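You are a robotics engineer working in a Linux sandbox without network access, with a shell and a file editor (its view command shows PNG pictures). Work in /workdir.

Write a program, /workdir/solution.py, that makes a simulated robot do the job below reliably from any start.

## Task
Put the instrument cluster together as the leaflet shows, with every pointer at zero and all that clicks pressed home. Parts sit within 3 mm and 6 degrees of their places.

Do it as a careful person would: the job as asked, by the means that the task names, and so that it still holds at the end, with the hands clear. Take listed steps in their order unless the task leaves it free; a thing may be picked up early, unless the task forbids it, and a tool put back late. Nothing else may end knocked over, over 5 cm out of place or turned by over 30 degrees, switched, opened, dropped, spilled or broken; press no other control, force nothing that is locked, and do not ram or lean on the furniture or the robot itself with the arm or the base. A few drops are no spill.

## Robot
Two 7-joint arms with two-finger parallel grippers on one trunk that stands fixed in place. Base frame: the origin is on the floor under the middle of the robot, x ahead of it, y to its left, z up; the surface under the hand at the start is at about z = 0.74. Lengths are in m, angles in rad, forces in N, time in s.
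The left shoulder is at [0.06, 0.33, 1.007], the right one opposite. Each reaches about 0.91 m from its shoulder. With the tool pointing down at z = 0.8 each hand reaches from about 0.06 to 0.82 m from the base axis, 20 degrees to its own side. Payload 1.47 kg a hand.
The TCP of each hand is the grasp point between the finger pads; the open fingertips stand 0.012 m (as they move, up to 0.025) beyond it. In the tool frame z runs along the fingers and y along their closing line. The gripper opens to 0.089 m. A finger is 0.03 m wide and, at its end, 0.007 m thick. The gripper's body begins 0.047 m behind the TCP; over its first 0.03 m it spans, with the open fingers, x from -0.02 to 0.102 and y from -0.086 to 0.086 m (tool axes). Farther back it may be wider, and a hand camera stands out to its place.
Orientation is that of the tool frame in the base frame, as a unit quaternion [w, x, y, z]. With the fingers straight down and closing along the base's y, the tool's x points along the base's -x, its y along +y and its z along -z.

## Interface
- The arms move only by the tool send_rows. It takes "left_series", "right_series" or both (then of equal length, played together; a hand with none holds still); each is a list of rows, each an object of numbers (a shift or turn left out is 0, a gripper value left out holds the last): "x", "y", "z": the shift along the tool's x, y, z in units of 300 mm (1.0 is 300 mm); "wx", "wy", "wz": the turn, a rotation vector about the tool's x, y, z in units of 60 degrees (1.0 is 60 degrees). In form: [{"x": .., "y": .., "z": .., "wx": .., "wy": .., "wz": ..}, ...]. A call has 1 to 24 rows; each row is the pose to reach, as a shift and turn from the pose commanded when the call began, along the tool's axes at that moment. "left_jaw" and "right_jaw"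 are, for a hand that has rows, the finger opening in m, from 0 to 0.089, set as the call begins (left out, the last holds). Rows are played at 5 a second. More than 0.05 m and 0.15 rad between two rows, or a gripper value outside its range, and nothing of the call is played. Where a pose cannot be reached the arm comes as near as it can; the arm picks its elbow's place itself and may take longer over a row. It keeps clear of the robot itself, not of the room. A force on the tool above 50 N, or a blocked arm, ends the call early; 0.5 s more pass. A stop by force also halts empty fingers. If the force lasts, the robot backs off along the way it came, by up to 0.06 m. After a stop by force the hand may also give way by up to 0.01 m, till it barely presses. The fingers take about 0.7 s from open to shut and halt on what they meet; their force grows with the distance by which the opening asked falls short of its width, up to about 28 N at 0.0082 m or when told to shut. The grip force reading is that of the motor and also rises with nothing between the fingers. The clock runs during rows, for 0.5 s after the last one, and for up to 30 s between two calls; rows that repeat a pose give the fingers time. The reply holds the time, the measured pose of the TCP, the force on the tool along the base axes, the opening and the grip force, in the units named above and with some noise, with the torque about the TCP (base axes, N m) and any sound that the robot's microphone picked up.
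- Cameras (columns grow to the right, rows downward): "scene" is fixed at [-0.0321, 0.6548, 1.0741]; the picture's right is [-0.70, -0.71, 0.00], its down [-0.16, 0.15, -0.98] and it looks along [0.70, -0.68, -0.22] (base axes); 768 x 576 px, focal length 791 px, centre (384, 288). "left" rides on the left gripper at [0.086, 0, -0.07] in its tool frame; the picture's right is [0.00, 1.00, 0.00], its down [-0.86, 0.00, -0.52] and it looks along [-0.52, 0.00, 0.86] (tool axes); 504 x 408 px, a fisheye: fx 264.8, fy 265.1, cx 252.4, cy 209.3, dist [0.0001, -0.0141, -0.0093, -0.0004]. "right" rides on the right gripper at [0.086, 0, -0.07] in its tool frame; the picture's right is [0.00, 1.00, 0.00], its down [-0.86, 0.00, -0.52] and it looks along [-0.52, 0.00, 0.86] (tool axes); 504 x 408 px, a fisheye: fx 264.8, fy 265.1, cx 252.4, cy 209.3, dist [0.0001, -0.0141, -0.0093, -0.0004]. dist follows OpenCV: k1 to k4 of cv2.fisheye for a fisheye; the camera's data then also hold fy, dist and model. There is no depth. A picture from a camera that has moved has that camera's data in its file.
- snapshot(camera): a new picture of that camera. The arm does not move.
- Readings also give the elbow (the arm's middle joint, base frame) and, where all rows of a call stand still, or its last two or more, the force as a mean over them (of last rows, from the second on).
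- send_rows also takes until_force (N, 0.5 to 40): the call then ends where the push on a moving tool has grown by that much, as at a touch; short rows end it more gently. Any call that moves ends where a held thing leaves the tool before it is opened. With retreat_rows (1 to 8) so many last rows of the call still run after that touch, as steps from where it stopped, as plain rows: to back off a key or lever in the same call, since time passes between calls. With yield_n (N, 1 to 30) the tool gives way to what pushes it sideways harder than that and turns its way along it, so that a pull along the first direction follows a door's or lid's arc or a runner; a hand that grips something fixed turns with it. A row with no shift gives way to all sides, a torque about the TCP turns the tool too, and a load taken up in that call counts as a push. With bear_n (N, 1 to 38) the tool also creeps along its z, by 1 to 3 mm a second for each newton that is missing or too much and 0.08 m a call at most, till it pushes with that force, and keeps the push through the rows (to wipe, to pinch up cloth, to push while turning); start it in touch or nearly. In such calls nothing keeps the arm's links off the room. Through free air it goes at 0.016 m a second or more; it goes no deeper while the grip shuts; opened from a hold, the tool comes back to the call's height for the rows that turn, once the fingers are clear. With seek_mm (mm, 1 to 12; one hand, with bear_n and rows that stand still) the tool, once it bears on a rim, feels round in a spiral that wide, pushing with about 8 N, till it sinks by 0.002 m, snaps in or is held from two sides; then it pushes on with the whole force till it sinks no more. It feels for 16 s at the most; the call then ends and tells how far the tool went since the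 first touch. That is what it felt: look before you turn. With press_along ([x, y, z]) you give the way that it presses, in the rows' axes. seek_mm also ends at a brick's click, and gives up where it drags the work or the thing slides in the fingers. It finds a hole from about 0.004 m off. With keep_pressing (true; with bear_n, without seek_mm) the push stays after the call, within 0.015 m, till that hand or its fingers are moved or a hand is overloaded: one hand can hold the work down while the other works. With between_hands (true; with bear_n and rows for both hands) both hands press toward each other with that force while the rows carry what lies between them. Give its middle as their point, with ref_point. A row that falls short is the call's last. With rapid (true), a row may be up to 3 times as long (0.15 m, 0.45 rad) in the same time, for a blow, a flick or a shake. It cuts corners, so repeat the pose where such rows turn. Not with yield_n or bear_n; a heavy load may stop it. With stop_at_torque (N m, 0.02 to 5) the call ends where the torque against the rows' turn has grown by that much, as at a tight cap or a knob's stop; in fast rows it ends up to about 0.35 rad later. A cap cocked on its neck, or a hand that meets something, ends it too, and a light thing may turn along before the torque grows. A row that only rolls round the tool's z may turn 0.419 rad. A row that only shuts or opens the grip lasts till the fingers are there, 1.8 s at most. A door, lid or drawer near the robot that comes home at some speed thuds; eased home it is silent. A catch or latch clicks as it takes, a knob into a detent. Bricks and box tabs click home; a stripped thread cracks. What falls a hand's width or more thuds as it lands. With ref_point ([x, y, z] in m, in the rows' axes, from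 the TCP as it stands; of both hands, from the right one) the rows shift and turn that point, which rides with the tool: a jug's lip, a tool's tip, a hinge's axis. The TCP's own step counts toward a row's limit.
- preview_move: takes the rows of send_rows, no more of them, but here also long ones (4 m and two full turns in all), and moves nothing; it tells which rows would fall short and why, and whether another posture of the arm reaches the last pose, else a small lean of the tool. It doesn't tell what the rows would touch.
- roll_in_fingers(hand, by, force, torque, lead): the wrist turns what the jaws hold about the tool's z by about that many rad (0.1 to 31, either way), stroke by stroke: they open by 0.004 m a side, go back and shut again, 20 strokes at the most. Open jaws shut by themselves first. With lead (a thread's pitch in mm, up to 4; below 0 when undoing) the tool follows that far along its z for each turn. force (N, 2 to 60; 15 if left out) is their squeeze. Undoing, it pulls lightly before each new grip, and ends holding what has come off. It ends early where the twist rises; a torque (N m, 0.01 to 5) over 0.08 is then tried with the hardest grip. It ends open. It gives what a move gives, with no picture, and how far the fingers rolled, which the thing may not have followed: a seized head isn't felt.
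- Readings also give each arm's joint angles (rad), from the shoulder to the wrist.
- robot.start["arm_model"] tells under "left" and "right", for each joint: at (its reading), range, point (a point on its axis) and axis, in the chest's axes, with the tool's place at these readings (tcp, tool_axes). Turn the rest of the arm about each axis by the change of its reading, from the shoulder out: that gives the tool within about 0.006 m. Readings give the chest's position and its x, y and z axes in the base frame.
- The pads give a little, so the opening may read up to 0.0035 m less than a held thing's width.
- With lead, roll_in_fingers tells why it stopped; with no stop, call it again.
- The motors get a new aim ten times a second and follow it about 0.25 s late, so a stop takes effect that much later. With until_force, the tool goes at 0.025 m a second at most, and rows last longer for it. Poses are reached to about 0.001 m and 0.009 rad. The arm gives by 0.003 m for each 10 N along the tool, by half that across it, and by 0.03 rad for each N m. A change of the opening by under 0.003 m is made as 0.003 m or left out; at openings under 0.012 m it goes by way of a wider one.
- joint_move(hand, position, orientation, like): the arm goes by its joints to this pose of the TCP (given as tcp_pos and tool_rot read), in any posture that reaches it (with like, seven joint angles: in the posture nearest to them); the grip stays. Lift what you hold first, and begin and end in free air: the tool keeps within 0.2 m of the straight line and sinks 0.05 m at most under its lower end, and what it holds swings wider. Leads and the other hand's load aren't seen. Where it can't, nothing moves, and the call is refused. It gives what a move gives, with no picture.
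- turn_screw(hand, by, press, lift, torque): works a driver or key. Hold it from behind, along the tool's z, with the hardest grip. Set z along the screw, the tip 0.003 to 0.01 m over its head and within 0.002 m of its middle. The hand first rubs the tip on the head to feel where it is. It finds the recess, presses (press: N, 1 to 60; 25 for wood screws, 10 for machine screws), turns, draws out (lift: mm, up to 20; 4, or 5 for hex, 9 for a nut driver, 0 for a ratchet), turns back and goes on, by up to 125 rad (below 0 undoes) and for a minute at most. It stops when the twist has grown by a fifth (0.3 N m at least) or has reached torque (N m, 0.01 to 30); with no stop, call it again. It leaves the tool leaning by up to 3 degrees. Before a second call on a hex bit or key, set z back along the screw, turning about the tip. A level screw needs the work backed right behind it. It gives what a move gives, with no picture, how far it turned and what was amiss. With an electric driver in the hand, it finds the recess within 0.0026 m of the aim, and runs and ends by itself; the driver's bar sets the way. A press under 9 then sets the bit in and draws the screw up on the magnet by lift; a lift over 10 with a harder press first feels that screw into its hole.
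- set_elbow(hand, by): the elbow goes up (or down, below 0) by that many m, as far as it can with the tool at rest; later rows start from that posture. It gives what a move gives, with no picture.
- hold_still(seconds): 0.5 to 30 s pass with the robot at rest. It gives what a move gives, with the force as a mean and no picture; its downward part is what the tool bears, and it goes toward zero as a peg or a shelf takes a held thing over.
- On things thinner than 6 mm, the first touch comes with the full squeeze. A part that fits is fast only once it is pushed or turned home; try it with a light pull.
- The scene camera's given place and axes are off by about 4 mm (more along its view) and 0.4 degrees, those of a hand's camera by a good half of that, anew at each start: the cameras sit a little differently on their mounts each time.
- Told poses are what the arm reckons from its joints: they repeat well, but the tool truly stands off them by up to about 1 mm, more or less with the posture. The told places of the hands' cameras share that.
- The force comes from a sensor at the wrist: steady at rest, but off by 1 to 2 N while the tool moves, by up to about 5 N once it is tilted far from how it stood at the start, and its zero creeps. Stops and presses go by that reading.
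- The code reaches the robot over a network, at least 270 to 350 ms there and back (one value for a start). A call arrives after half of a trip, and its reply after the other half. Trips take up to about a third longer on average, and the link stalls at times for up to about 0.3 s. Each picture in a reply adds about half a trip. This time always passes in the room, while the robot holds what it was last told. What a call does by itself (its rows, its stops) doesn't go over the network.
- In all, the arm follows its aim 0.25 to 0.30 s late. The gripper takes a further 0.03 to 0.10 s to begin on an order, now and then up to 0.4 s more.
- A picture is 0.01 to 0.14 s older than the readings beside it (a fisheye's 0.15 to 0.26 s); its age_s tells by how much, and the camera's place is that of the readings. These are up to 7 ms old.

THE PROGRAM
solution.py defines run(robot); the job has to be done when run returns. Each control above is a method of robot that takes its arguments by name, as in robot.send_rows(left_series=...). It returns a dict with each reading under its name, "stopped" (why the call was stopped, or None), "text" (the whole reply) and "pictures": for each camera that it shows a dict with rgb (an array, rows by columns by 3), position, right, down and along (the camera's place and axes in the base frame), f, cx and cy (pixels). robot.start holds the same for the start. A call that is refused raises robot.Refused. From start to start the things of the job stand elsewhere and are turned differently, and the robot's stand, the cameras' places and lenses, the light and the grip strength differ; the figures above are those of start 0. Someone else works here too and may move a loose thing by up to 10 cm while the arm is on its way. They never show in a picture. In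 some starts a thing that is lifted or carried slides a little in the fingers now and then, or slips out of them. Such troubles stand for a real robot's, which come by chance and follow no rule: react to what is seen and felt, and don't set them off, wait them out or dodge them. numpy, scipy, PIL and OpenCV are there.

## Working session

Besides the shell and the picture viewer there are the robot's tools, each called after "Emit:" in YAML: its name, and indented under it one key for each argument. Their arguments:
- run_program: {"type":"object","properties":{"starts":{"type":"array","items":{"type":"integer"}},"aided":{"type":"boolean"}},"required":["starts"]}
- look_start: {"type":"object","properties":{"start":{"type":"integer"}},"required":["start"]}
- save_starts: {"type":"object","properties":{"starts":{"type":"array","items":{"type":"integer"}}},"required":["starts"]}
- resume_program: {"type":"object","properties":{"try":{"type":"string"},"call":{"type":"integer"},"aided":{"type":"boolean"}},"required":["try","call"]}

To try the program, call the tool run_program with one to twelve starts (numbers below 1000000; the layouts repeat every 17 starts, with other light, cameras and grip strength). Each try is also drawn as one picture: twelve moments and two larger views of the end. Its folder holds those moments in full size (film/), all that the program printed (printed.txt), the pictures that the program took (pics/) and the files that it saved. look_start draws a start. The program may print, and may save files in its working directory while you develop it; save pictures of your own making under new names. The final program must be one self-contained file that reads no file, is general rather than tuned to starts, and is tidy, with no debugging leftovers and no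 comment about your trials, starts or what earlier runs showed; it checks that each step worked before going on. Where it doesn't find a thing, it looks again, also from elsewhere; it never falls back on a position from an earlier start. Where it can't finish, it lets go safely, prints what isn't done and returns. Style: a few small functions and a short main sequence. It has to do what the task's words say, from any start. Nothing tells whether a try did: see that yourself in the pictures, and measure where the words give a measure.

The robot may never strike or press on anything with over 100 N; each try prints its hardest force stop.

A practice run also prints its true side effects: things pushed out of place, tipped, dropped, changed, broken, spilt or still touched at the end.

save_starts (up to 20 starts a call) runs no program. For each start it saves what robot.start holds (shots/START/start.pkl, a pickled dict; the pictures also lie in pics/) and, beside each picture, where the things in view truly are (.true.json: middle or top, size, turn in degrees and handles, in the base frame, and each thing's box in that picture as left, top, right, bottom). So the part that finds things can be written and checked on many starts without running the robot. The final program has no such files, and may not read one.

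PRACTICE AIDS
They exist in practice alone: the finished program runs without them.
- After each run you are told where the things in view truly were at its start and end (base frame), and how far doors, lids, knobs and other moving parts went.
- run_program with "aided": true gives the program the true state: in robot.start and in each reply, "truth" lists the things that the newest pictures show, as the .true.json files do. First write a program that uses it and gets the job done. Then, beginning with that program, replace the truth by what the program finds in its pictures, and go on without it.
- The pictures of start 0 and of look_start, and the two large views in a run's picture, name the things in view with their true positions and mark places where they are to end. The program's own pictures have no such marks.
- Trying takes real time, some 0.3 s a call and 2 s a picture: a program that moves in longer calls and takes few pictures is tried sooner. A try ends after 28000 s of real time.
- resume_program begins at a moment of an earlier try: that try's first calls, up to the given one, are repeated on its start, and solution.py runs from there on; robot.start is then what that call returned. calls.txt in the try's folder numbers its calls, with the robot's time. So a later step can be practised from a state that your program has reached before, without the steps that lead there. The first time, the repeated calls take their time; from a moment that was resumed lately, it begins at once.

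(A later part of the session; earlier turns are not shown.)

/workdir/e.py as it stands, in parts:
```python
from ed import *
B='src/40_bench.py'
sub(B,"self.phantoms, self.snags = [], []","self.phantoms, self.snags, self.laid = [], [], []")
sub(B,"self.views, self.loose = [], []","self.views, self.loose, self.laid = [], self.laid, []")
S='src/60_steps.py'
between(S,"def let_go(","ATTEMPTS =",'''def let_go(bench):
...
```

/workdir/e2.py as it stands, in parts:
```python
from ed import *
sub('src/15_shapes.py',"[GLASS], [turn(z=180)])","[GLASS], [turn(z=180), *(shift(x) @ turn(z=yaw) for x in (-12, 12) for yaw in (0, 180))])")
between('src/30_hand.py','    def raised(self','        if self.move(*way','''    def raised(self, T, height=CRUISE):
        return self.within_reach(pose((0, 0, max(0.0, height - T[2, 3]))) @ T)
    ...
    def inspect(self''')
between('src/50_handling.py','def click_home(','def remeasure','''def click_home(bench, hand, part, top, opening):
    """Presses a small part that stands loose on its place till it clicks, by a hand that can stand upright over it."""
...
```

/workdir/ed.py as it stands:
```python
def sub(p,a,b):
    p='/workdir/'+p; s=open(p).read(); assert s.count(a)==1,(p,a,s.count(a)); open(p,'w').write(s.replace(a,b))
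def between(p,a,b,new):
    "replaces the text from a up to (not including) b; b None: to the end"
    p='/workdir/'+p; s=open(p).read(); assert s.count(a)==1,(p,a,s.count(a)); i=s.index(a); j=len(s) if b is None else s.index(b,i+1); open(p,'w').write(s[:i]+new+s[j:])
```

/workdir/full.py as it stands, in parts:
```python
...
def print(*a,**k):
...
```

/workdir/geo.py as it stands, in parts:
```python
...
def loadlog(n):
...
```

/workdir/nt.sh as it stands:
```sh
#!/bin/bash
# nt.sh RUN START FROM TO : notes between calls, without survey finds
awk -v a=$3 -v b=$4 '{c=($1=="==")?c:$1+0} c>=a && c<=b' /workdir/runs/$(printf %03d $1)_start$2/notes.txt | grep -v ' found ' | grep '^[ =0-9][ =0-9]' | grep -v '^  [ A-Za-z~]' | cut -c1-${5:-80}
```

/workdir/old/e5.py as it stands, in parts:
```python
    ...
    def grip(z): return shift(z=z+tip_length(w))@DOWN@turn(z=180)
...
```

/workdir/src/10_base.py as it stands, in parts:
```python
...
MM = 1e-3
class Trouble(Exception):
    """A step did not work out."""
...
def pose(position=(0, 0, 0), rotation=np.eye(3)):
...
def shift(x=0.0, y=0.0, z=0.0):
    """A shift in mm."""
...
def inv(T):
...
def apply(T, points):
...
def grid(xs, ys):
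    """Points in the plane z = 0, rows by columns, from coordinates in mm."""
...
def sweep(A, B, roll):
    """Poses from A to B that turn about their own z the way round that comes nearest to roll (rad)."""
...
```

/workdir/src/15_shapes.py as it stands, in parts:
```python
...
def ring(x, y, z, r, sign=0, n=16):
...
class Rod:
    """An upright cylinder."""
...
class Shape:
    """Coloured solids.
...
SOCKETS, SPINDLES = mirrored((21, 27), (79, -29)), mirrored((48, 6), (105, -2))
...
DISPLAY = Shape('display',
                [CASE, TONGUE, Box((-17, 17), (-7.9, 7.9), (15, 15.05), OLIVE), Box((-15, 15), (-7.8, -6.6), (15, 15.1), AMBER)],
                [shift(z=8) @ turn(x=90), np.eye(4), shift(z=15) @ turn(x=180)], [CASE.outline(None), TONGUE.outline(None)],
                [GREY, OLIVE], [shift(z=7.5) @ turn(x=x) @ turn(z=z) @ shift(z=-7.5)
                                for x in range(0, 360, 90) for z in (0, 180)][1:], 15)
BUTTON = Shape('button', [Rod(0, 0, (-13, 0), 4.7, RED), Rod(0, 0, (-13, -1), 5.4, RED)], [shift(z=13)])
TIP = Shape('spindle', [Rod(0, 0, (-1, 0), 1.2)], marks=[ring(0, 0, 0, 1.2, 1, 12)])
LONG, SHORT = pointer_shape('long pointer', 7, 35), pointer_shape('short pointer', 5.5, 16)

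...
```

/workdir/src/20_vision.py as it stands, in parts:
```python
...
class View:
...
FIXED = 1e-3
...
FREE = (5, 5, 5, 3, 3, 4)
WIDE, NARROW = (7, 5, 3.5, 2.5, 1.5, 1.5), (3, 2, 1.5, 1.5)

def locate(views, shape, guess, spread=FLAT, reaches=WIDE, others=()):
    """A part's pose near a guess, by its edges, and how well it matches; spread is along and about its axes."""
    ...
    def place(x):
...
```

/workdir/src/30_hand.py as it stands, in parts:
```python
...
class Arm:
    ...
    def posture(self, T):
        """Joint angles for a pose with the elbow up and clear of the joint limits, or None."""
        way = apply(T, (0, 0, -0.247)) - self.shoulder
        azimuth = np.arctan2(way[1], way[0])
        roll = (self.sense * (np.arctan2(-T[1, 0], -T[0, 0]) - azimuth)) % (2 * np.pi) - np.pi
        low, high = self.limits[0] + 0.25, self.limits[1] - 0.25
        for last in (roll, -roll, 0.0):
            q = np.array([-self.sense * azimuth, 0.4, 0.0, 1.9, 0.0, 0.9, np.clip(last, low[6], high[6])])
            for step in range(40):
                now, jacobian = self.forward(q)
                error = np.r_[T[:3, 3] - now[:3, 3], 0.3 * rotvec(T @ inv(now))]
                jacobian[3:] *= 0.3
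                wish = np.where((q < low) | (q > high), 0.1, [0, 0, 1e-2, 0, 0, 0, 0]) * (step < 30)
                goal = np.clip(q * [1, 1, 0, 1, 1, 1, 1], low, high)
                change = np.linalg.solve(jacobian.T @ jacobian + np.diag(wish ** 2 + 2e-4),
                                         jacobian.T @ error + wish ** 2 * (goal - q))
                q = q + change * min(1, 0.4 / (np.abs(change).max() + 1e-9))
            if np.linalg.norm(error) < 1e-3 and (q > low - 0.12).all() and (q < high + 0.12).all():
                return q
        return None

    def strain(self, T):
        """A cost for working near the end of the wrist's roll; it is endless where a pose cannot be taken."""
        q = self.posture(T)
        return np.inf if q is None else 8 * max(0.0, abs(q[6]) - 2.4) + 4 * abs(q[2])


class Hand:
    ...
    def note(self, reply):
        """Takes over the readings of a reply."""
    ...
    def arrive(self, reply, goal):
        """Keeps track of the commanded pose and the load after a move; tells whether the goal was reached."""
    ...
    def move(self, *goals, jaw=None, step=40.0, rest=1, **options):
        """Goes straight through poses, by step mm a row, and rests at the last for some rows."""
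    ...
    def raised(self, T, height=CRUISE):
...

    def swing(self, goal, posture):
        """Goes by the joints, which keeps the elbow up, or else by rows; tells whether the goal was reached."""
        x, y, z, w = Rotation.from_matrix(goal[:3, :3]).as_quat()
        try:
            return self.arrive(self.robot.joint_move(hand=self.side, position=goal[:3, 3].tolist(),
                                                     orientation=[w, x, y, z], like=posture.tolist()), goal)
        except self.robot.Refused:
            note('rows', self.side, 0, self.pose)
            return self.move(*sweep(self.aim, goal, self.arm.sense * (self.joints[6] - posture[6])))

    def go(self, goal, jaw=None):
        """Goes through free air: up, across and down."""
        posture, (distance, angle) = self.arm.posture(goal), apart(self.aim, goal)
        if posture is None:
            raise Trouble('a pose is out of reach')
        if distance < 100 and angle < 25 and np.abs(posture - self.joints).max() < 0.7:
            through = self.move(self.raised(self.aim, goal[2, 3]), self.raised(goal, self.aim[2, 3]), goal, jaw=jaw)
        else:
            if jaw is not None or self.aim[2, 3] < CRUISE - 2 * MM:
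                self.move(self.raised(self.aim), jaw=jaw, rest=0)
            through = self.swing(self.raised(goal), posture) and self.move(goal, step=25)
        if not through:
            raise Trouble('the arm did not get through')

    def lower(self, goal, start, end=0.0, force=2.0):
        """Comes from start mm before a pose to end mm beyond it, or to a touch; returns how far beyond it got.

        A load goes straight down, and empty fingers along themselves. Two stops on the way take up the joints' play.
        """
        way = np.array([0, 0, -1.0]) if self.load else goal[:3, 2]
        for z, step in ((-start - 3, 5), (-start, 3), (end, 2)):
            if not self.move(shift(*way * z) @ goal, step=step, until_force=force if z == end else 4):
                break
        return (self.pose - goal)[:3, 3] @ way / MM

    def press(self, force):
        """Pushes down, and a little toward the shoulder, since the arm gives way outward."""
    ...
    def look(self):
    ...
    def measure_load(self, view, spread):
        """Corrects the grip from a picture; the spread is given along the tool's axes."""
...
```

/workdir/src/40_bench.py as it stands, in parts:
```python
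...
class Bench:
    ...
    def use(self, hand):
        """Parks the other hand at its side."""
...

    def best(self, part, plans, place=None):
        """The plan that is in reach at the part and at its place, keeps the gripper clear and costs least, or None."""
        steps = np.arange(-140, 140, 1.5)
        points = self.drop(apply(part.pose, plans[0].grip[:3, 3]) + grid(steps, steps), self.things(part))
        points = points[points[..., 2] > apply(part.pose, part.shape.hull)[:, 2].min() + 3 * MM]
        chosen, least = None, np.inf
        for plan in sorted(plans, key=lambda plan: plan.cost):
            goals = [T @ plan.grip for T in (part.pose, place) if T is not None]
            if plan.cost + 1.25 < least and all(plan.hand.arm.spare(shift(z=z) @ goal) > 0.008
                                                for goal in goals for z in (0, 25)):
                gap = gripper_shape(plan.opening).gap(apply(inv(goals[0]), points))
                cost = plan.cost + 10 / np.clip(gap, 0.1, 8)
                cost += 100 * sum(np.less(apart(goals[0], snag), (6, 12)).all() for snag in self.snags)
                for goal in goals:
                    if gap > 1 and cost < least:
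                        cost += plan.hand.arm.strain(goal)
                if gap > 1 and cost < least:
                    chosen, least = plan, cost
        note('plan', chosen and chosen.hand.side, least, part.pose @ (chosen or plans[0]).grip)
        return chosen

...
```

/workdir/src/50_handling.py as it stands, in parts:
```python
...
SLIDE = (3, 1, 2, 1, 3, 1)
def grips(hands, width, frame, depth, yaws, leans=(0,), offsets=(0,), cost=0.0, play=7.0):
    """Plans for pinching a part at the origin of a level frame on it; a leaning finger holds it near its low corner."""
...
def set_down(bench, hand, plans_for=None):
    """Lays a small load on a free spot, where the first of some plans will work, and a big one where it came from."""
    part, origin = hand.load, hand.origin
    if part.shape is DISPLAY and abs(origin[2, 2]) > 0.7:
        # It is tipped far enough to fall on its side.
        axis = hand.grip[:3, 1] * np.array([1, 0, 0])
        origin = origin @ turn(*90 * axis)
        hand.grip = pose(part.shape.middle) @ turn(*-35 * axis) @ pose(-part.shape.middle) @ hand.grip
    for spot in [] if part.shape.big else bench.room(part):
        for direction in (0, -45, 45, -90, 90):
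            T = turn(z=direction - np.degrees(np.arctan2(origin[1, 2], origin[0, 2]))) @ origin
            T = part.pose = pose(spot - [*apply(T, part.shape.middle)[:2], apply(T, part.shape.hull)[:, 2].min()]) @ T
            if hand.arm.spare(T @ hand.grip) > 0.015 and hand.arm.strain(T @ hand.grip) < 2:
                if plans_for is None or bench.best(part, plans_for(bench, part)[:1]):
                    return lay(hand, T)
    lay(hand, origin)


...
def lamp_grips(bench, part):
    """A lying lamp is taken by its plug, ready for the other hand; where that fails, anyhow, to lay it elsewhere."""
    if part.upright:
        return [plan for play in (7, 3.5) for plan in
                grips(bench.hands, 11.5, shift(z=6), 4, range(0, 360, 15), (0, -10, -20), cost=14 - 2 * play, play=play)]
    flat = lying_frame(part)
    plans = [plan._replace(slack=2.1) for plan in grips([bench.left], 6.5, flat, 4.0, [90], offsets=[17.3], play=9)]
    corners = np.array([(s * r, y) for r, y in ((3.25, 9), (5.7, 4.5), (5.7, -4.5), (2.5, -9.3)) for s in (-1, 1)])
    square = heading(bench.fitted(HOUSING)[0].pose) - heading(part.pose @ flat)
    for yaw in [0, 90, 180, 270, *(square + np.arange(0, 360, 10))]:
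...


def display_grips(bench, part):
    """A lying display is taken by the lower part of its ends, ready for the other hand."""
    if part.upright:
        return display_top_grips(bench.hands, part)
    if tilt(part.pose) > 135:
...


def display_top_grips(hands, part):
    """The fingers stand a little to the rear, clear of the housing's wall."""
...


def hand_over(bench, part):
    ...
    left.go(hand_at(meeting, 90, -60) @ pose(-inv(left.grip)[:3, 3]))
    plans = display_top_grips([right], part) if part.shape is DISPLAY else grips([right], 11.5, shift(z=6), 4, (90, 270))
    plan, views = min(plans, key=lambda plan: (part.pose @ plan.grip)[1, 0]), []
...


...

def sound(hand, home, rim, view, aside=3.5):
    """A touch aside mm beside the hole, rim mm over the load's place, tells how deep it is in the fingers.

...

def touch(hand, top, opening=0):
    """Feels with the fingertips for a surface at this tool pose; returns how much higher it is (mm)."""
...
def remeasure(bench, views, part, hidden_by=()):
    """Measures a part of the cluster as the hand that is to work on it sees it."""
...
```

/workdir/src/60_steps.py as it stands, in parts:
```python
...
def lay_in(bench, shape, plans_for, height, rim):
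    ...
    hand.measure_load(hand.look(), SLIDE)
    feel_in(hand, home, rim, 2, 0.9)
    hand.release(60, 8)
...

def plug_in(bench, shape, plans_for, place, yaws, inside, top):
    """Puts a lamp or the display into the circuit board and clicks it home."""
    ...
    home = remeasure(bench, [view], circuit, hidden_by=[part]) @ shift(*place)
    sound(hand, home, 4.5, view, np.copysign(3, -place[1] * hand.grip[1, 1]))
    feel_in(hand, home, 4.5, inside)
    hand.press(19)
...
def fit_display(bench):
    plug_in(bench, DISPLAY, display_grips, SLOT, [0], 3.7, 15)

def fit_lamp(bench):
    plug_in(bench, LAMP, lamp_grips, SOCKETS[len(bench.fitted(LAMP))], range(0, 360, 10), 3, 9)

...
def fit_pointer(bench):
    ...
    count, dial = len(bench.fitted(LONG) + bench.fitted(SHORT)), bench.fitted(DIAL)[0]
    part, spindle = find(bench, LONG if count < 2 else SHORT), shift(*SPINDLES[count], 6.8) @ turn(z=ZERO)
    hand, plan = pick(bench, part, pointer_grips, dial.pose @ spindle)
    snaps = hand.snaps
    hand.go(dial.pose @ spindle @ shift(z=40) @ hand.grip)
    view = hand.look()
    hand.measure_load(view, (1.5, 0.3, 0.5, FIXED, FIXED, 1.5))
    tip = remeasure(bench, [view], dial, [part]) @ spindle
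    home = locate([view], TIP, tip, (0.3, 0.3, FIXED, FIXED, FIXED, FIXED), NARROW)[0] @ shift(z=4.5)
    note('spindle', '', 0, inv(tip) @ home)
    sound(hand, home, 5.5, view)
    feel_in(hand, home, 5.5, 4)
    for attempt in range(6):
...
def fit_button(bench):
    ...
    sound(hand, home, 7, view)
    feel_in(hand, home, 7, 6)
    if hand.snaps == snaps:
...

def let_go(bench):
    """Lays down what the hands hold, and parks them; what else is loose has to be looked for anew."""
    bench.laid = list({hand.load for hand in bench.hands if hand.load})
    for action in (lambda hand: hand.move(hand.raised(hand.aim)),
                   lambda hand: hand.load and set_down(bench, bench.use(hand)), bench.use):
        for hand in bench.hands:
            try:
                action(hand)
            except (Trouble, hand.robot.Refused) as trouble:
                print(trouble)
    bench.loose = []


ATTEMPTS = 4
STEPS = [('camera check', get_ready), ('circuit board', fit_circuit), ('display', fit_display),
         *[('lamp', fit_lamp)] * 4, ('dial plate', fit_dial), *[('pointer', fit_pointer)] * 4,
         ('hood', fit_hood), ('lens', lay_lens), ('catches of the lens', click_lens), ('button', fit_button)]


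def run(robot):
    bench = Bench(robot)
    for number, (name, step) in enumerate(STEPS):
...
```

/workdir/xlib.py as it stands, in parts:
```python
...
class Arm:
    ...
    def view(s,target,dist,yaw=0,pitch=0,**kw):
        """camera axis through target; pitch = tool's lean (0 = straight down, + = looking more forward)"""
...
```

```bash
cd /workdir && python3 calls.py 30:27 429 436; python3 calls.py 30:27 501 510; python3 calls.py 30:43 494 504; python3 calls.py 30:21 393 402; python3 - <<'E'
from dev import *
L=loadlog('30:27')
for i,n,kw,d in L:
    if i in(504,507): print(d['text'])
E
```

```text
429 snaps camera=left t0   
430 send_ l n6 [557.9, 114.3, 818.2] w14.4 F[-0.4, 0.0, -0.4] uf=4 t803   
431 send_ l n3 [556.7, 114.9, 814.4] w14.4 F[-0.4, 0.0, -0.2] uf=4 t804   
432 send_ l n5 [558.3, 114.2, 811.4] w14.4 F[-0.3, -0.1, 0.0] uf=1.5 t806 stopped in row 4 (left hand): the force on the too  
433 send_ l n3 [558.6, 118.1, 816.1] w14.4 F[-0.4, 0.1, -0.5] uf=4 t808   
434 send_ l n3 [559.3, 116.5, 812.7] w14.4 F[-0.4, -0.1, -0.4] uf=4 t809   
435 send_ l n6 [560.0, 117.2, 807.1] w14.4 F[-0.2, 0.0, 0.2] uf=2.0 t811 stopped in row 5 (left hand): the force on the too  
436 send_ l n2 [560.0, 117.2, 807.0] w19.6 F[-0.3, 0.0, -0.2] jaw=0.0194 t812   
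501 snaps camera=left t0   
502 send_ l n6 [549.0, 170.5, 816.5] w11.2 F[-0.1, 0.2, 0.0] uf=4 t918   
503 send_ l n3 [548.8, 171.7, 813.6] w11.2 F[-0.1, 0.0, -0.2] uf=4 t919   
504 send_ l n5 [548.5, 171.5, 810.8] w11.2 F[-0.1, 0.1, 0.1] uf=1.5 t921 stopped in row 4 (left hand): the force on the too  
505 send_ l n3 [550.8, 173.7, 815.4] w11.2 F[-0.2, 0.0, -0.3] uf=4 t922   
506 send_ l n3 [550.6, 173.6, 812.4] w11.2 F[-0.2, 0.1, -0.3] uf=4 t924   
507 send_ l n7 [551.5, 173.2, 808.8] w11.2 F[-0.2, 0.8, 0.0] uf=2.0 t926 stopped in row 4 (left hand): the force on the too  
508 send_ l n2 [551.6, 173.0, 809.1] w16.4 F[-0.1, -0.1, -0.1] jaw=0.0162 t927   
509 send_ l n3 [550.9, 173.1, 831.2] w16.4 F[-0.2, 0.2, -0.4]  t929   
510 snaps camera=left t0   
494 send_ l n6 [507.0, -36.1, 816.2] w14.3 F[0.3, 0.2, 0.1] uf=4 t906   
495 send_ l n2 [505.4, -35.6, 813.7] w14.3 F[0.2, 0.2, 0.2] uf=4 t907   
496 send_ l n5 [506.8, -35.1, 811.0] w14.3 F[0.5, 0.1, 0.5] uf=1.5 t909 stopped in row 4 (left hand): the force on the too  
497 send_ l n3 [509.1, -32.5, 815.4] w14.3 F[0.5, 0.6, 0.1] uf=4 t910   
498 send_ l n2 [508.1, -33.4, 812.8] w14.3 F[0.2, 0.4, 0.0] uf=4 t911   
499 send_ l n7 [509.6, -33.0, 809.9] w14.3 F[0.3, 0.1, 0.0] uf=2.0 t913 stopped in row 4 (left hand): the force on the too  
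500 send_ l n2 [508.5, -33.5, 814.0] w14.3 F[-0.2, 0.6, 0.0] uf=4 t914   
501 send_ l n2 [508.6, -33.5, 811.7] w14.3 F[0.3, 0.6, 0.0] uf=4 t916   
502 send_ l n6 [509.5, -33.0, 806.6] w14.3 F[0.1, 0.5, 0.7] uf=2.0 t918 stopped in row 5 (left hand): the force on the too  
503 send_ l n2 [509.5, -33.0, 806.6] w19.0 F[0.2, 0.4, 0.4] jaw=0.0193 t919   
504 send_ l n3 [508.9, -32.4, 828.3] w19.0 F[0.4, 0.0, -0.2]  t920   
393 snaps camera=right t0   
394 send_ r n8 [525.5, -59.1, 795.4] w12.0 F[1.0, -0.2, -0.3] uf=4 t750   
395 send_ r n2 [526.0, -59.7, 793.5] w12.0 F[0.7, 0.3, -0.5] uf=4 t751   
396 send_ r n5 [526.2, -59.9, 789.0] w12.0 F[1.3, -0.2, 0.0] uf=1.5 t753 stopped in row 4 (right hand): the force on the to  
397 send_ r n3 [523.5, -60.1, 792.8] w12.0 F[1.2, 0.1, 0.0] uf=4 t754 stopped in row 3 (right hand): the force on the to  
398 send_ r n2 [521.9, -60.5, 796.8] w12.0 F[0.6, 0.0, -0.5] uf=4 t756   
399 send_ r n2 [523.0, -60.2, 794.6] w12.0 F[0.8, -0.5, -0.5] uf=4 t757   
400 send_ r n8 [523.3, -60.3, 786.8] w12.0 F[1.7, -0.5, -0.3] uf=2.0 t759 stopped in row 6 (right hand): the force on the to  
401 send_ r n14 [523.3, -60.3, 785.0] w12.0 F[3.8, 0.1, -2.6] uf=19 t762 stopped in row 10 (right hand): the force on the t snap 
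402 send_ r n2 [523.3, -60.3, 785.0] w12.0 F[3.7, -0.2, -0.8]  t763   
time_s: 921.0
left_tcp_pos: [0.5485, 0.1715, 0.8108]
left_tool_rot: [-0.001, 0.924, -0.382, 0.0]
left_ft_force: [-0.1, 0.1, 0.1]
left_ft_torque: [-0.04, 0.04, 0.01]
left_grip_width: 0.0112
left_finger_force: 28.0
left_joint angles: [0.291, 0.36, 0.024, 2.058, -0.014, 0.723, -0.457]
left_elbow: [0.205, 0.285, 1.2629]
right_tcp_pos: [0.3941, -0.4999, 0.9448]
right_tool_rot: [0.0, 0.985, 0.0, 0.173]
right_ft_force: [0.0, -0.6, 0.4]
right_ft_torque: [0.09, 0.0, 0.03]
right_grip_width: 0.0176
right_finger_force: 0.0
right_joint angles: [-0.52, -0.506, -0.021, 2.683, 0.264, 0.681, -0.723]
right_elbow: [-0.0241, -0.2829, 1.2889]
left joints allow a turn about the tool's z of: [3.316, -4.189]
chest position: [-0.0001, -0.0001, 1.007]
chest axes: [[1.0, 0.0, 0.0], [0.0, 1.0, 0.0], [0.0, 0.0, 1.0]]
stopped in row 4 (left hand): the force on the tool changed by as much as was asked; the commanded pose now lies on the row's line, as far along as the tool got
time_s: 925.7
left_tcp_pos: [0.5515, 0.1732, 0.8088]
left_tool_rot: [-0.001, 0.924, -0.382, 0.0]
left_ft_force: [-0.2, 0.8, 0.0]
left_ft_torque: [-0.03, -0.01, 0.01]
left_grip_width: 0.0112
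left_finger_force: 28.6
left_joint angles: [0.288, 0.37, 0.023, 2.049, -0.014, 0.721, -0.463]
left_elbow: [0.2081, 0.285, 1.261]
right_tcp_pos: [0.3941, -0.4999, 0.9449]
right_tool_rot: [0.0, 0.985, 0.0, 0.173]
right_ft_force: [-0.2, -0.7, 0.3]
right_ft_torque: [0.11, -0.03, 0.03]
right_grip_width: 0.0176
right_finger_force: 0.0
right_joint angles: [-0.52, -0.506, -0.021, 2.683, 0.264, 0.681, -0.723]
right_elbow: [-0.0241, -0.2829, 1.2889]
left joints allow a turn about the tool's z of: [3.316, -4.189]
chest position: [-0.0001, -0.0001, 1.007]
chest axes: [[1.0, 0.0, 0.0], [0.0, 1.0, 0.0], [0.0, 0.0, 1.0]]
stopped in row 4 (left hand): the force on the tool changed by as much as was asked; the commanded pose now lies on the row's line, as far along as the tool got
```

```bash
cd /workdir && grep -n -B4 -A8 "touch lamp 3.78" runs/030_start29/notes.txt | cut -c1-90; grep -n -B6 -A8 "touch lamp 2.70" runs/030_start29/notes.txt | cut -c1-90;  grep -n -B6 -A5 "touch short pointer 4.30" runs/028_start12/notes.txt | cut -c1-90; grep -n -B6 -A4 "touch long pointer 4.30" runs/028_start15/notes.txt | cut -c1-90; grep -n -B6 -A4 "touch long pointer 3.36" runs/028_start18/notes.txt | cut -c1-90
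```

```text
94-276 hand-over lamp 0.78 -0.1 -0.1 -1.7 0 0 0
95-285 plan right 1.87 479.4 -1.5 787.2 160 180
96-289 in hand lamp 0.44 0 0 0.1 0 0 0
97-289 remeasure circuit board 0.93 -1 0.6 -0.2 0 0 0.1
98:292 touch lamp 3.78 480.2 -2.8 785.8 160.3 179.8
99-294 over  7.80 0.3 0.1 7.8 0.2 -0.2 0.2
100-297 over  7.40 -1 0.2 7.4 0.2 0 0.2
101-300 over  7.70 0.4 0.2 7.7 0.2 0 0.2
102-303 over  6.30 0.7 -0.8 6.3 -0.2 -0.3 0.1
103-306 over  4.40 -0.2 -0.1 4.4 0.3 -0.1 -0.3
104-309 over  4.50 0.3 0.1 4.5 -0.3 0.1 0.2
105-312 over  4.50 -0.6 -0.5 4.5 0.3 -0.1 0.2
106-315 over  4.60 -0.3 0.2 4.6 -0.1 0.2 -0.3
138-404 found lamp 0.62 398 253.6 747.9 0 0
139-404 plan left 1.25 398.1 253.6 777.2 75 180
140-408 still lamp 0.65 -0.4 -0.7 0 0 0 0
141-413 plan left 2.24 479.9 -0.4 787 -14.9 180
142-417 in hand lamp 0.29 -1 0.1 -1.3 0 0 0
143-417 remeasure circuit board 0.83 1.2 2.6 1 0 0 0
144:420 touch lamp 2.70 482.9 -4.5 786.5 -15.1 179.8
145-423 over  2.40 0.4 -0.2 2.4 -0.1 -0.1 -0.2
146-425 pressed lamp 0.00 0.2 0 2.4 0.1 0.2 -0.2
147-427 plan left 2.33 482.4 -1.5 792.8 -15 180
148-431 top  1.31 482.4 -1.5 792.8 -15 180
149-== lamp (call 435, cpu 216)
150-435 plan left 57.46 494.9 179.2 775 101.7 180
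151-435 plan left 57.46 494.9 179.2 775 101.7 180
152-441 inspect lamp 0.74 494.5 183.6 753.8 10.6 90
180-534 inspect short pointer 0.82 453.1 382.4 762.7 134.5 0
181-534 plan left 1.25 453.2 382.6 782.7 -44.2 180
182-536 still short pointer 0.84 -1.6 0.3 -0.1 0 0 -1.1
183-545 in hand short pointer 0.48 0.1 -0.3 0 0 0 1.9
184-545 remeasure dial plate 0.45 1.9 1.1 1.4 0 0 0
185-545 spindle  0.00 0 0 4.5 0 0 0
186:548 touch short pointer 4.30 448.2 -90.9 809.1 -43.1 179.9
187-550 over  9.30 -0.3 0.2 9.3 0 0.1 0.3
188-553 over  9.10 -0.6 -0.6 9.1 0 0.1 0.3
189-556 over  9.30 -0.5 -0.6 9.3 0 0.1 -0.2
190-559 over  9.30 0 -0.3 9.3 0 0.1 -0.2
191-562 over  9.10 -0.2 -0.5 9.1 0 0.1 0.3
181-539 inspect long pointer 0.82 502.3 271.5 762.6 135.1 0
182-539 plan left 2.83 501.9 271.2 778.3 -47.7 180
183-541 still long pointer 0.80 2.1 -0.6 0.1 0 0 3
184-550 in hand long pointer 0.67 -1.6 0.1 -0.1 0 0 -0.2
185-550 remeasure dial plate 0.82 0.3 0.2 0.5 0 0 -0.1
186-550 spindle  0.00 -0.1 0 4.5 0 0 0
187:553 touch long pointer 4.30 507.3 18.9 808.4 -45 179.9
188-556 over  2.80 0.1 -0.7 2.8 0 -0.1 0
189-559 needle long pointer 0.48 0.4 -0.4 -0.2 0 0 1.1
190-559 plan left 1.25 508.5 24 813.6 -45 180
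191-563 top  0.62 508.5 24 813.6 -45 180
168-517 inspect long pointer 0.84 502.7 220.6 762.1 134.8 0
169-517 plan left 2.79 502.2 220.2 777.3 -48.7 180
170-519 still long pointer 0.82 2.2 -0.8 0.1 0 0 3.6
171-528 in hand long pointer 0.68 -1.6 0 0 0 0 2
172-528 remeasure dial plate 0.73 -0.6 -0.9 0.2 0 0 0
173-528 spindle  0.00 0 0 4.5 0 0 0
174:531 touch long pointer 3.36 506.2 -31 807.9 -43.1 180
175-534 over  1.40 0.2 0.5 1.4 0 -0.1 -0.1
176-537 needle long pointer 0.60 -0.6 -0.1 -0.3 0 0 -0.9
177-537 plan left 1.25 508.3 -27.8 812.3 -42.9 180
178-541 top  1.43 508.3 -27.8 812.3 -42.9 180
```

```bash
cd /workdir && python3 calls.py 30:29 277 310 | cut -c1-110; ./nt.sh 30 29 250 292
```

```text
277 send_ r n3 [483.1, 160.5, 891.3] w18.4 F[-0.4, 0.1, 0.1]  t528   
278 send_ r n4 [482.9, 167.9, 880.2] w18.4 F[-0.3, 0.0, -0.3] uf=4 t529   
279 send_ r n2 [482.4, 168.5, 877.1] w18.4 F[-0.3, 0.1, -0.2] uf=4 t530   
280 send_ r n5 [483.1, 172.8, 870.6] w18.4 F[-0.2, -0.2, -0.1] uf=3 t532   
281 send_ r n2 [483.0, 172.7, 870.8] w12.1 F[-1.4, -0.1, 0.2] jaw=0.0 t534   
282 send_ l n2 [483.1, 211.6, 845.3] w16.0 F[0.7, 0.3, -0.9] jaw=0.0158 t535   
283 send_ l n5 [482.9, 264.0, 875.9] w16.0 F[0.7, 0.3, -0.9]  t537   
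284 joint l n0 [392.7, 499.9, 945.0] w16.0 F[1.0, 0.1, -1.0]  t540   
285 send_ l n2 [393.7, 500.3, 944.8] w16.0 F[1.1, 0.1, -0.8]  t542   
286 send_ r n1 [483.6, 172.4, 874.8] w12.1 F[-0.3, 0.1, -0.5]  t543   
287 joint r n0 [479.2, -1.1, 874.7] w12.1 F[-0.3, 0.3, 0.2]  t549   
288 send_ r n3 [478.8, -2.2, 827.3] w12.1 F[-0.3, 0.1, 0.1]  t550   
289 snaps camera=right t0   
290 send_ r n8 [479.4, -2.9, 795.5] w12.1 F[-0.1, 0.5, 0.1] uf=4 t553   
291 send_ r n2 [478.4, -3.5, 792.6] w12.1 F[-0.3, 0.3, 0.0] uf=4 t555   
292 send_ r n5 [480.2, -2.8, 785.8] w12.1 F[0.2, 0.5, 0.3] uf=1.5 t557 stopped in row 5 (right hand): the forc
293 send_ r n3 [483.4, -1.8, 790.1] w12.1 F[-0.6, 0.2, -0.3] uf=4 t558   
294 send_ r n2 [483.3, -1.8, 789.1] w12.1 F[-0.3, 0.2, 0.1] uf=4 t560 stopped in row 2 (right hand): the force
295 send_ r n2 [483.3, -2.0, 793.1] w12.1 F[-0.1, 0.3, -0.2] uf=4 t561   
296 send_ r n2 [483.4, -0.4, 790.9] w12.1 F[-0.4, 0.0, -0.2] uf=4 t562   
297 send_ r n8 [483.4, -0.5, 788.7] w12.1 F[0.1, 0.4, 0.5] uf=2.0 t564 stopped in row 3 (right hand): the forc
298 send_ r n2 [483.1, -2.0, 793.0] w12.1 F[-0.1, 0.2, -0.1] uf=4 t565   
299 send_ r n2 [482.8, -0.9, 790.5] w12.1 F[-0.2, 0.4, 0.0] uf=4 t566   
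300 send_ r n8 [483.4, -1.9, 789.0] w12.1 F[-0.2, 0.2, 0.6] uf=2.0 t568 stopped in row 4 (right hand): the for
301 send_ r n2 [483.1, -0.6, 793.4] w12.1 F[-0.3, 0.1, -0.1] uf=4 t569   
302 send_ r n2 [483.4, -0.8, 790.2] w12.1 F[-0.1, 0.3, 0.1] uf=4 t571   
303 send_ r n7 [482.6, -2.1, 787.6] w12.1 F[-0.3, 0.7, -0.1] uf=2.0 t572 stopped in row 4 (right hand): the fo
304 send_ r n2 [483.9, -0.7, 792.1] w12.1 F[-0.5, 0.2, -0.2] uf=4 t574   
305 send_ r n3 [482.7, -1.5, 789.2] w12.1 F[-0.3, 0.3, -0.1] uf=4 t575   
306 send_ r n7 [483.1, -1.3, 785.7] w12.1 F[-0.3, 0.6, 0.2] uf=2.0 t577 stopped in row 4 (right hand): the for
307 send_ r n2 [484.4, -1.0, 789.9] w12.1 F[-0.3, 0.1, -0.1] uf=4 t578   
308 send_ r n2 [483.1, -1.7, 787.7] w12.1 F[-0.2, 0.4, 0.1] uf=4 t579   
309 send_ r n6 [483.6, -1.9, 785.8] w12.1 F[-0.4, 0.4, 0.5] uf=2.0 t581 stopped in row 3 (right hand): the for
310 send_ r n2 [482.8, -1.1, 789.9] w12.1 F[-0.1, 0.2, -0.2] uf=4 t582   
252 plan left 2.98 351 293 775.2 46.8 180
252 plan left 2.98 351 293 775.2 46.8 180
258 inspect lamp 0.82 362.3 304.9 752.8 135.8 90
258 plan left 2.98 350.1 292.6 776.6 45.4 180
260 still lamp 0.70 0.2 0 0.7 0 1 0
276 hand-over lamp 0.78 -0.1 -0.1 -1.7 0 0 0
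285 plan right 1.87 479.4 -1.5 787.2 160 180
289 in hand lamp 0.44 0 0 0.1 0 0 0
289 remeasure circuit board 0.93 -1 0.6 -0.2 0 0 0.1
292 touch lamp 3.78 480.2 -2.8 785.8 160.3 179.8
```

```bash
cd /workdir && cat > t72.py <<'E'
import glob,sys
from dev import *
for side in('left','right'):
    Q=[];W=[]
    for d in sorted(glob.glob('runs/0[23][890]_*')):
        r=int(d[5:8])
        if r<28: continue
        s=d.split('start')[1]
        for i,n,kw,x in loadlog('%d:%s'%(r,s)):
            if 'refused' in x: 
                if side=='left': print(r,s,i,n,kw.get('hand'),x['refused'][:150])
            elif n=='joint_move' and kw['hand']==side: Q.append(x[side+'_joint angles']); W.append((r,s,i))
    Q=np.array(Q); print(side,len(Q)); print(np.percentile(Q,[0,.5,2,50,98,99.5,100],axis=0).round(2))
    for q,w in zip(Q,W):
        if abs(q[4])>1.3 or q[5]<0.1: print(w,q)
print(loadlog('30:42')[0][3]['arm_model']['left']['range'])
E
python3 t72.py 2>&1 | tail -90
```

```text
28 9 265 joint_move left it found no way there; nothing moved
28 9 335 joint_move left it found no way there; nothing moved
28 9 388 joint_move left it found no way there; nothing moved
29 17 313 joint_move left it found no way there; nothing moved
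29 20 358 joint_move left it found no way there; nothing moved
29 22 105 joint_move left it found no way there; nothing moved
29 22 354 joint_move left it found no way there; nothing moved
29 25 103 joint_move left it found no way there; nothing moved
29 25 267 joint_move left it found no way there; nothing moved
29 25 438 joint_move left it found no way there; nothing moved
29 26 124 joint_move left it found no way there; nothing moved
29 26 193 joint_move left it found no way there; nothing moved
29 26 263 joint_move left it found no way there; nothing moved
29 26 333 joint_move left it found no way there; nothing moved
29 26 403 joint_move left it found no way there; nothing moved
29 28 286 joint_move left it found no way there; nothing moved
29 30 158 joint_move left it found no way there; nothing moved
29 30 229 joint_move left it found no way there; nothing moved
29 30 318 joint_move left it found no way there; nothing moved
29 30 369 joint_move left it found no way there; nothing moved
29 31 126 joint_move right it found no way there; nothing moved
29 35 107 joint_move left it found no way there; nothing moved
29 36 275 joint_move left it found no way there; nothing moved
29 36 326 joint_move left it found no way there; nothing moved
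29 40 113 joint_move left it found no way there; nothing moved
29 40 214 joint_move left it found no way there; nothing moved
29 40 331 joint_move left it found no way there; nothing moved
29 40 401 joint_move left it found no way there; nothing moved
30 21 115 joint_move right it found no way there; nothing moved
30 21 303 joint_move left it found no way there; nothing moved
30 27 164 joint_move right it found no way there; nothing moved
30 27 233 joint_move right it found no way there; nothing moved
30 27 267 joint_move left it found no way there; nothing moved
30 27 287 joint_move right it found no way there; nothing moved
30 27 358 joint_move right it found no way there; nothing moved
30 29 173 joint_move left it found no way there; nothing moved
30 32 105 joint_move left it found no way there; nothing moved
30 32 123 joint_move right it found no way there; nothing moved
30 32 226 joint_move left it found no way there; nothing moved
30 32 246 joint_move right it found no way there; nothing moved
30 34 175 joint_move left it found no way there; nothing moved
30 37 271 joint_move left it found no way there; nothing moved
30 41 111 joint_move left it found no way there; nothing moved
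30 41 231 joint_move left it found no way there; nothing moved
30 42 103 joint_move left it found no way there; nothing moved
30 42 222 joint_move left it found no way there; nothing moved
30 42 273 joint_move left it found no way there; nothing moved
30 42 327 joint_move left it found no way there; nothing moved
30 42 332 joint_move left it found no way there; nothing moved
30 42 334 joint_move left it found no way there; nothing moved
30 43 126 joint_move left it found no way there; nothing moved
30 43 195 joint_move left it found no way there; nothing moved
30 43 265 joint_move left it found no way there; nothing moved
30 43 335 joint_move left it found no way there; nothing moved
30 43 405 joint_move left it found no way there; nothing moved
30 45 156 joint_move left it found no way there; nothing moved
30 45 351 joint_move left it found no way there; nothing moved
30 48 126 joint_move right it found no way there; nothing moved
30 48 247 joint_move right it found no way there; nothing moved
30 52 107 joint_move left it found no way there; nothing moved
30 52 333 joint_move right it found no way there; nothing moved
left 1959
[[-2.01 -0.64 -1.46  0.78 -1.4  -0.15 -2.95]
 [-0.54 -0.62 -0.28  0.82 -0.55  0.19 -2.59]
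 [-0.53 -0.58 -0.16  1.09 -0.44  0.39 -2.48]
 [ 0.13  0.05  0.    2.29  0.    0.8  -0.17]
 [ 0.87  0.84  0.13  2.88  1.13  1.32  2.45]
 [ 1.01  1.    0.26  2.91  1.27  1.42  2.64]
 [ 1.64  1.09  1.89  2.91  1.35  1.49  2.89]]
(28, '14', 217) [ 1.642  0.215 -1.271  2.564  0.717 -0.065 -0.288]
(28, '23', 255) [ 0.098  0.077  0.005  2.487  1.347  1.082 -2.484]
(29, '36', 210) [ 0.255 -0.077 -0.351  2.74  -0.223 -0.141  0.131]
(29, '36', 214) [ 0.211 -0.042 -0.236  2.574 -1.302 -0.002  1.278]
(29, '36', 218) [ 0.831  0.061 -0.75   2.597  0.106 -0.11  -0.012]
(29, '40', 164) [ 0.073  0.08   0.035  2.485  1.349  1.082 -2.484]
(30, '41', 162) [ 0.087  0.211  0.005  2.311  1.316  1.1   -2.44 ]
(30, '41', 282) [ 0.047  0.208  0.045  2.316  1.314  1.093 -2.44 ]
(30, '41', 332) [ 0.075  0.213  0.019  2.313  1.316  1.096 -2.436]
(30, '42', 310) [ 0.012 -0.211 -0.049  2.887 -0.072 -0.147  0.035]
(30, '42', 314) [ 0.283 -0.213 -0.236  2.728 -1.401  0.072  1.419]
(30, '48', 208) [ 1.525  0.227 -1.166  2.525  0.71  -0.054 -0.29 ]
right 1333
[[-0.72 -0.94 -0.25  0.79 -0.6   0.5  -2.58]
 [-0.53 -0.69 -0.11  0.92 -0.4   0.53 -2.53]
 [-0.52 -0.69 -0.05  1.03 -0.35  0.59 -2.34]
 [ 0.43  0.13  0.    2.07  0.07  0.79 -0.18]
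 [ 0.84  0.88  0.13  2.81  0.64  1.18  2.23]
 [ 0.95  0.95  0.17  2.82  0.7   1.25  2.36]
 [ 1.08  1.05  0.38  2.91  0.71  1.35  2.41]]
[[-3.05433, 3.05433], [-2.02458, 2.05949], [-3.05433, 3.05433], [-0.05236, 3.15905], [-3.05433, 3.05433], [-1.65806, 3.10669], [-3.05433, 3.05433]]
```

```bash
cd /workdir && cp -r src old/src_030 && cat > e_.py <<'E'
from ed import *
H='src/50_handling.py'; S='src/60_steps.py'; A='src/30_hand.py'; B='src/40_bench.py'
between(H,'def sound(','def touch(','''def sound(hand, home, rim, view, aside=4.0):
    """A touch aside mm beside the hole, rim mm over the load's place, tells how deep it is in the fingers.

    The picture leaves that open: it only tells the line of sight on which the load lies.
    """
    error = np.inf
    for side in (aside, -aside):
        if error > 2.3:
            error = min(error, hand.lower(home @ shift(z=rim) @ hand.grip @ shift(y=side), 3, 5, 1.5))
            note('touch', hand.load.shape.name, error, hand.pose)
    if error < -4.8:
        raise Trouble(f'something is in the way of the {hand.load.shape.name}')
    sight = apply(inv(view.camera) @ view.tool @ inv(hand.grip), hand.load.shape.middle) @ hand.mount[:3, :3].T
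    hand.grip = hand.grip @ shift(*(sight / sight[2] * error))


def sink(hand, goal, start):
    """Lowers the load toward a tool pose, going on after a mere brush; returns how far over it it stands (mm)."""
    before, over = np.inf, -hand.lower(goal, start, 3)
    while 1.9 < over < before - 0.6:
        hand.move(shift(z=-3) @ goal, step=2, until_force=2)
        before, over = over, (hand.pose - goal)[2, 3] / MM
        note('on', '', before, inv(goal) @ hand.pose)
    return over


def feel_in(hand, home, rim):
    """Lowers the load from rim mm over its place; where it stands up early, the likeliest spot left is tried next."""
    shape, snaps, spots = hand.load.shape, hand.snaps, grid(*[np.arange(-3, 3.01, 0.1)] * 2)
    inside, play = (2, 0.9) if shape.big else (3, 0.4)
    chance = (1 + (spots ** 2).sum(2) / MM ** 2) ** -3
    for _ in range(24):
        spot = spots.reshape(-1, 3)[cv2.GaussianBlur(chance, (0, 0), 7.5 * play).argmax()]
        rim = sink(hand, home @ pose(spot) @ hand.grip, rim + 1.5)
        tried = (inv(home) @ hand.load.pose)[:3, 3] * (1, 1, 0)
        note('over', '', rim, inv(home) @ hand.load.pose)
        if rim < -1.5 and hand.snaps == snaps and not shape.big:
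            break
        if rim < inside or hand.snaps > snaps:
            return
        chance *= 1 - 0.85 * np.exp(-((spots - tried) ** 2).sum(2) / (1.25 * play * MM) ** 2)
        if shape.big:
            hand.measure_load(hand.look(), SLIDE)
    raise Trouble(f'the {shape.name} did not go in')


''')
sub(S,'feel_in(hand, home, rim, 2, 0.9)','feel_in(hand, home, rim)')
sub(S,'def plug_in(bench, shape, plans_for, place, yaws, inside, top)','def plug_in(bench, shape, plans_for, place, yaws, top)')
sub(S,'np.copysign(3, -place[1] * hand.grip[1, 1])','np.copysign(5, -place[1] * hand.grip[1, 1])')
sub(S,'feel_in(hand, home, 4.5, inside)','feel_in(hand, home, 4.5)')
sub(S,'SLOT, [0], 3.7, 15)','SLOT, [0], 15)')
sub(S,'range(0, 360, 10), 3, 9)','range(0, 360, 10), 9)')
sub(S,'feel_in(hand, home, 5.5, 4)','feel_in(hand, home, 5.5)')
sub(S,'feel_in(hand, home, 7, 6)','feel_in(hand, home, 7)')
sub(S,'''    tip = remeasure(bench, [view], dial, [part]) @ spindle
    home = locate([view], TIP, tip, (0.3, 0.3, FIXED, FIXED, FIXED, FIXED), NARROW)[0] @ shift(z=4.5)
    note('spindle', '', 0, inv(tip) @ home)
''','''    home = remeasure(bench, [view], dial, [part]) @ spindle
''')
sub(S,'shift(*SPINDLES[count], 6.8)','shift(*SPINDLES[count], 11.3)')
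sub(S,'shift(z=40) @ hand.grip)\n    view','shift(z=35.5) @ hand.grip)\n    view')
sub('src/15_shapes.py',"TIP = Shape('spindle', [Rod(0, 0, (-1, 0), 1.2)], marks=[ring(0, 0, 0, 1.2, 1, 12)])\n",'')
sub('src/20_vision.py','WIDE, NARROW = (7, 5, 3.5, 2.5, 1.5, 1.5), (3, 2, 1.5, 1.5)','WIDE = (7, 5, 3.5, 2.5, 1.5, 1.5)')
# straight up first
sub(A,'''        way = np.array([0, 0, -1.0]) if self.load else goal[:3, 2]
        for z, step in ((-start - 3, 5), (-start, 3), (end, 2)):
            if not self.move(shift(*way * z) @ goal, step=step, until_force=force if z == end else 4):
                break
''','''        way = np.array([0, 0, -1.0]) if self.load else goal[:3, 2]
        for z, step in ((-start - 3, 5), (-start, 3), (end, 2)):
            stop = shift(*way * z) @ goal
            back = [pose(way * ((stop - self.aim)[:3, 3] @ way)) @ self.aim] * ((stop - self.aim)[:3, 3] @ way < -MM)
            if not self.move(*back, stop, step=step, until_force=force if z == end else 4):
                break
''')
E
python3 e_.py; grep -n "spindle" runs/030_start*/notes.txt | awk '{print $4,$5}' | sort | uniq -c | sort -rn | head; grep -n NARROW src/*.py
```

```text
     17 0 0
      7 -0.1 0
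      4 0 0.1
      3 0.1 0.1
      3 -0.2 0
      2 the pointer
      2 -0.1 -0.1
      1 0.2 0
      1 0.1 0.2
      1 0.1 0
```

```bash
cd /workdir && cat > e_.py <<'E'
from ed import *
H='src/50_handling.py'; S='src/60_steps.py'; A='src/30_hand.py'; B='src/40_bench.py'
between(A,'        for z, step in ((-start - 3, 5)','        return (self.pose - goal)','''        far, near, last = (shift(*way * z) @ goal for z in (-start - 3, -start, end))
        back = pose(way * min(0.0, (far - self.aim)[:3, 3] @ way)) @ self.aim
        if self.move(back, far, step=5, until_force=4) and self.move(near, step=3, until_force=4):
            self.move(last, step=2, until_force=force)
''')
sub(A,'''if np.linalg.norm(error) < 1e-3 and (q > low - 0.12).all() and (q < high + 0.12).all():''',
 '''if np.linalg.norm(error) < 1e-3 and (q > low - 0.12).all() and (q < high + 0.12).all() and abs(q[4]) < 1.7:''')
sub(A,'''"""A cost for working near the end of the wrist's roll; it is endless where a pose cannot be taken."""
        q = self.posture(T)
        return np.inf if q is None else 8 * max(0.0, abs(q[6]) - 2.4) + 4 * abs(q[2])''',
'''"""A cost for an awkward elbow or wrist; it is endless where a pose cannot be taken."""
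        q = self.posture(T)
        return np.inf if q is None else 4 * abs(q[2]) + 8 * max(0.0, abs(q[6]) - 2.4) + 40 * max(0.0, 0.3 - q[5])''')
between(A,'    def swing(','    def go(','''    def swing(self, goal, posture):
        """Goes by the joints into a posture; tells whether the goal was reached."""
        x, y, z, w = Rotation.from_matrix(goal[:3, :3]).as_quat()
        try:
            return self.arrive(self.robot.joint_move(hand=self.side, position=goal[:3, 3].tolist(),
                                                     orientation=[w, x, y, z], like=posture.tolist()), goal)
        except self.robot.Refused:
            note('rows', self.side, 0, self.pose)
            return False

''')
sub(A,'''            through = self.swing(self.raised(goal), posture) and self.move(goal, step=25)
''','''            over, roll = self.raised(goal), self.arm.sense * (self.joints[6] - posture[6])
            through = (self.swing(over, posture) or self.move(*sweep(self.aim, over, roll))
                       or self.swing(over, self.joints)) and self.move(goal, step=25)
''')
sub(A,'"""Goes through free air: up, across and down."""','"""Goes through free air: up, across and down; a long way by the joints, which keeps the elbow up."""')
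sub(H,'''grips(bench.hands, 11.5, shift(z=6), 4, range(0, 360, 15), (0, -10, -20), cost=14 - 2 * play, play=play)]''',
      '''lamp_top_grips(bench.hands, range(0, 360, 15), (0, -10, -20), 14 - 2 * play, play)]''')
sub(H,'''def display_grips(''','''def lamp_top_grips(hands, yaws, leans=(0,), cost=0.0, play=7.0):
    """The lamp is held off the fingers' middle, so that they stay clear of the housing's wall."""
    return grips(hands, 11.5, shift(z=6), 4, yaws, leans, [8], cost, play)


def display_grips(''')
sub(H,"plans = display_top_grips([right], part) if part.shape is DISPLAY else grips([right], 11.5, shift(z=6), 4, (90, 270))",
      "plans = display_top_grips([right]) if part.shape is DISPLAY else lamp_top_grips([right], (90, 270))")
sub(H,"display_top_grips(bench.hands, part)","display_top_grips(bench.hands)")
sub(H,"def display_top_grips(hands, part)","def display_top_grips(hands)")
sub(B,"def best(self, part, plans, place=None):","def best(self, part, plans, place=None, margin=1.0):")
sub(B,'''                    if gap > 1 and cost < least:
                        cost += plan.hand.arm.strain(goal)
                if gap > 1 and cost < least:''','''                    if gap > margin and cost < least:
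                        cost += plan.hand.arm.strain(goal)
                if gap > margin and cost < least:''')
sub(H,"bench.best(part, plans_for(bench, part)[:1]):","bench.best(part, plans_for(bench, part)[:1], margin=4.5):")
between(S,'def let_go(','ATTEMPTS = 4','''def let_go(bench):
    """Lays down what the hands hold, and parks them; what else is loose has to be looked for anew."""
    def rise(hand):
        hand.move(hand.raised(hand.aim))

    def unload(hand):
        if hand.load:
            part = hand.load
            set_down(bench, bench.use(hand))
            bench.laid.append(part)
    bench.laid = []
    for action in (rise, unload, unload, bench.use):
        for hand in bench.hands:
            try:
                action(hand)
            except (Trouble, hand.robot.Refused) as trouble:
                print(trouble)
    bench.loose = []


''')
E
python3 e_.py; ./mk.sh; sed -n 1,40p t17.py
```

```text
"""offline survey of all layouts -> v/benchN.pkl"""
from dev import *
import dev,time,types
def offline(n):
    V,hands,T,H=ready(n); start=pickle.load(open('shots/%d/start.pkl'%n,'rb'))
    B=Bench(types.SimpleNamespace(start=start)); h=Part(HOUSING,hands['right'].housing); B.fixed=[h,Part(BOARD,h.pose)]; B.level=h.pose[2,3]-.03
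    B.views=[v for v in V if v.call<=(18 if v.side=='left' else 5)]
    return B,T,H
NAMES={s.name:s for s in [*KIT,LEAFLET]}
def cached(n):
    B,T,H=offline(n)
    for name,P in pickle.load(open('v/bench%d.pkl'%n,'rb')): (B.fixed if name=='leaflet' else B.loose).append(Part(NAMES[name],P))
    return B,T,H
WORD={CIRCUIT:'circuit',DIAL:'dial pl',HOOD:'hood',LENS:'lens',LAMP:'lamp',LONG:'long',SHORT:'short',BUTTON:'button',DISPLAY:'display'}
if __name__=='__main__':
  for n in eval(sys.argv[1]):
    B,T,H=offline(n); got=[]; dev.note=lambda w,name,m,P: got.append((name,m,P)); t0=time.process_time()
    B.take_stock(False); s='%d (%.0fs)'%(n,time.process_time()-t0)
    for shape,word in WORD.items():
        s+=' '+shape.name[:3]+':'; tr=named(T,word); ok=0
        for name,m,P in got:
            if name==shape.name:
                mid=Part(shape,P).middle; d=[np.linalg.norm(mid-t['centre'])*1e3 for t in tr]
                if min(d,default=99)<(9 if shape in(LONG,SHORT) else 3.5): s+=' %d'%(100*m); ok+=1
                else: s+=' X%d/%.0f'%(100*m,min(min(d,default=99),99))
        if ok<KIT[shape]: s+=' MISS'
    print(s,flush=True); pickle.dump([(p.shape.name,p.pose) for p in B.loose+B.fitted(LEAFLET)],open('v/bench%d.pkl'%n,'wb'))
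```

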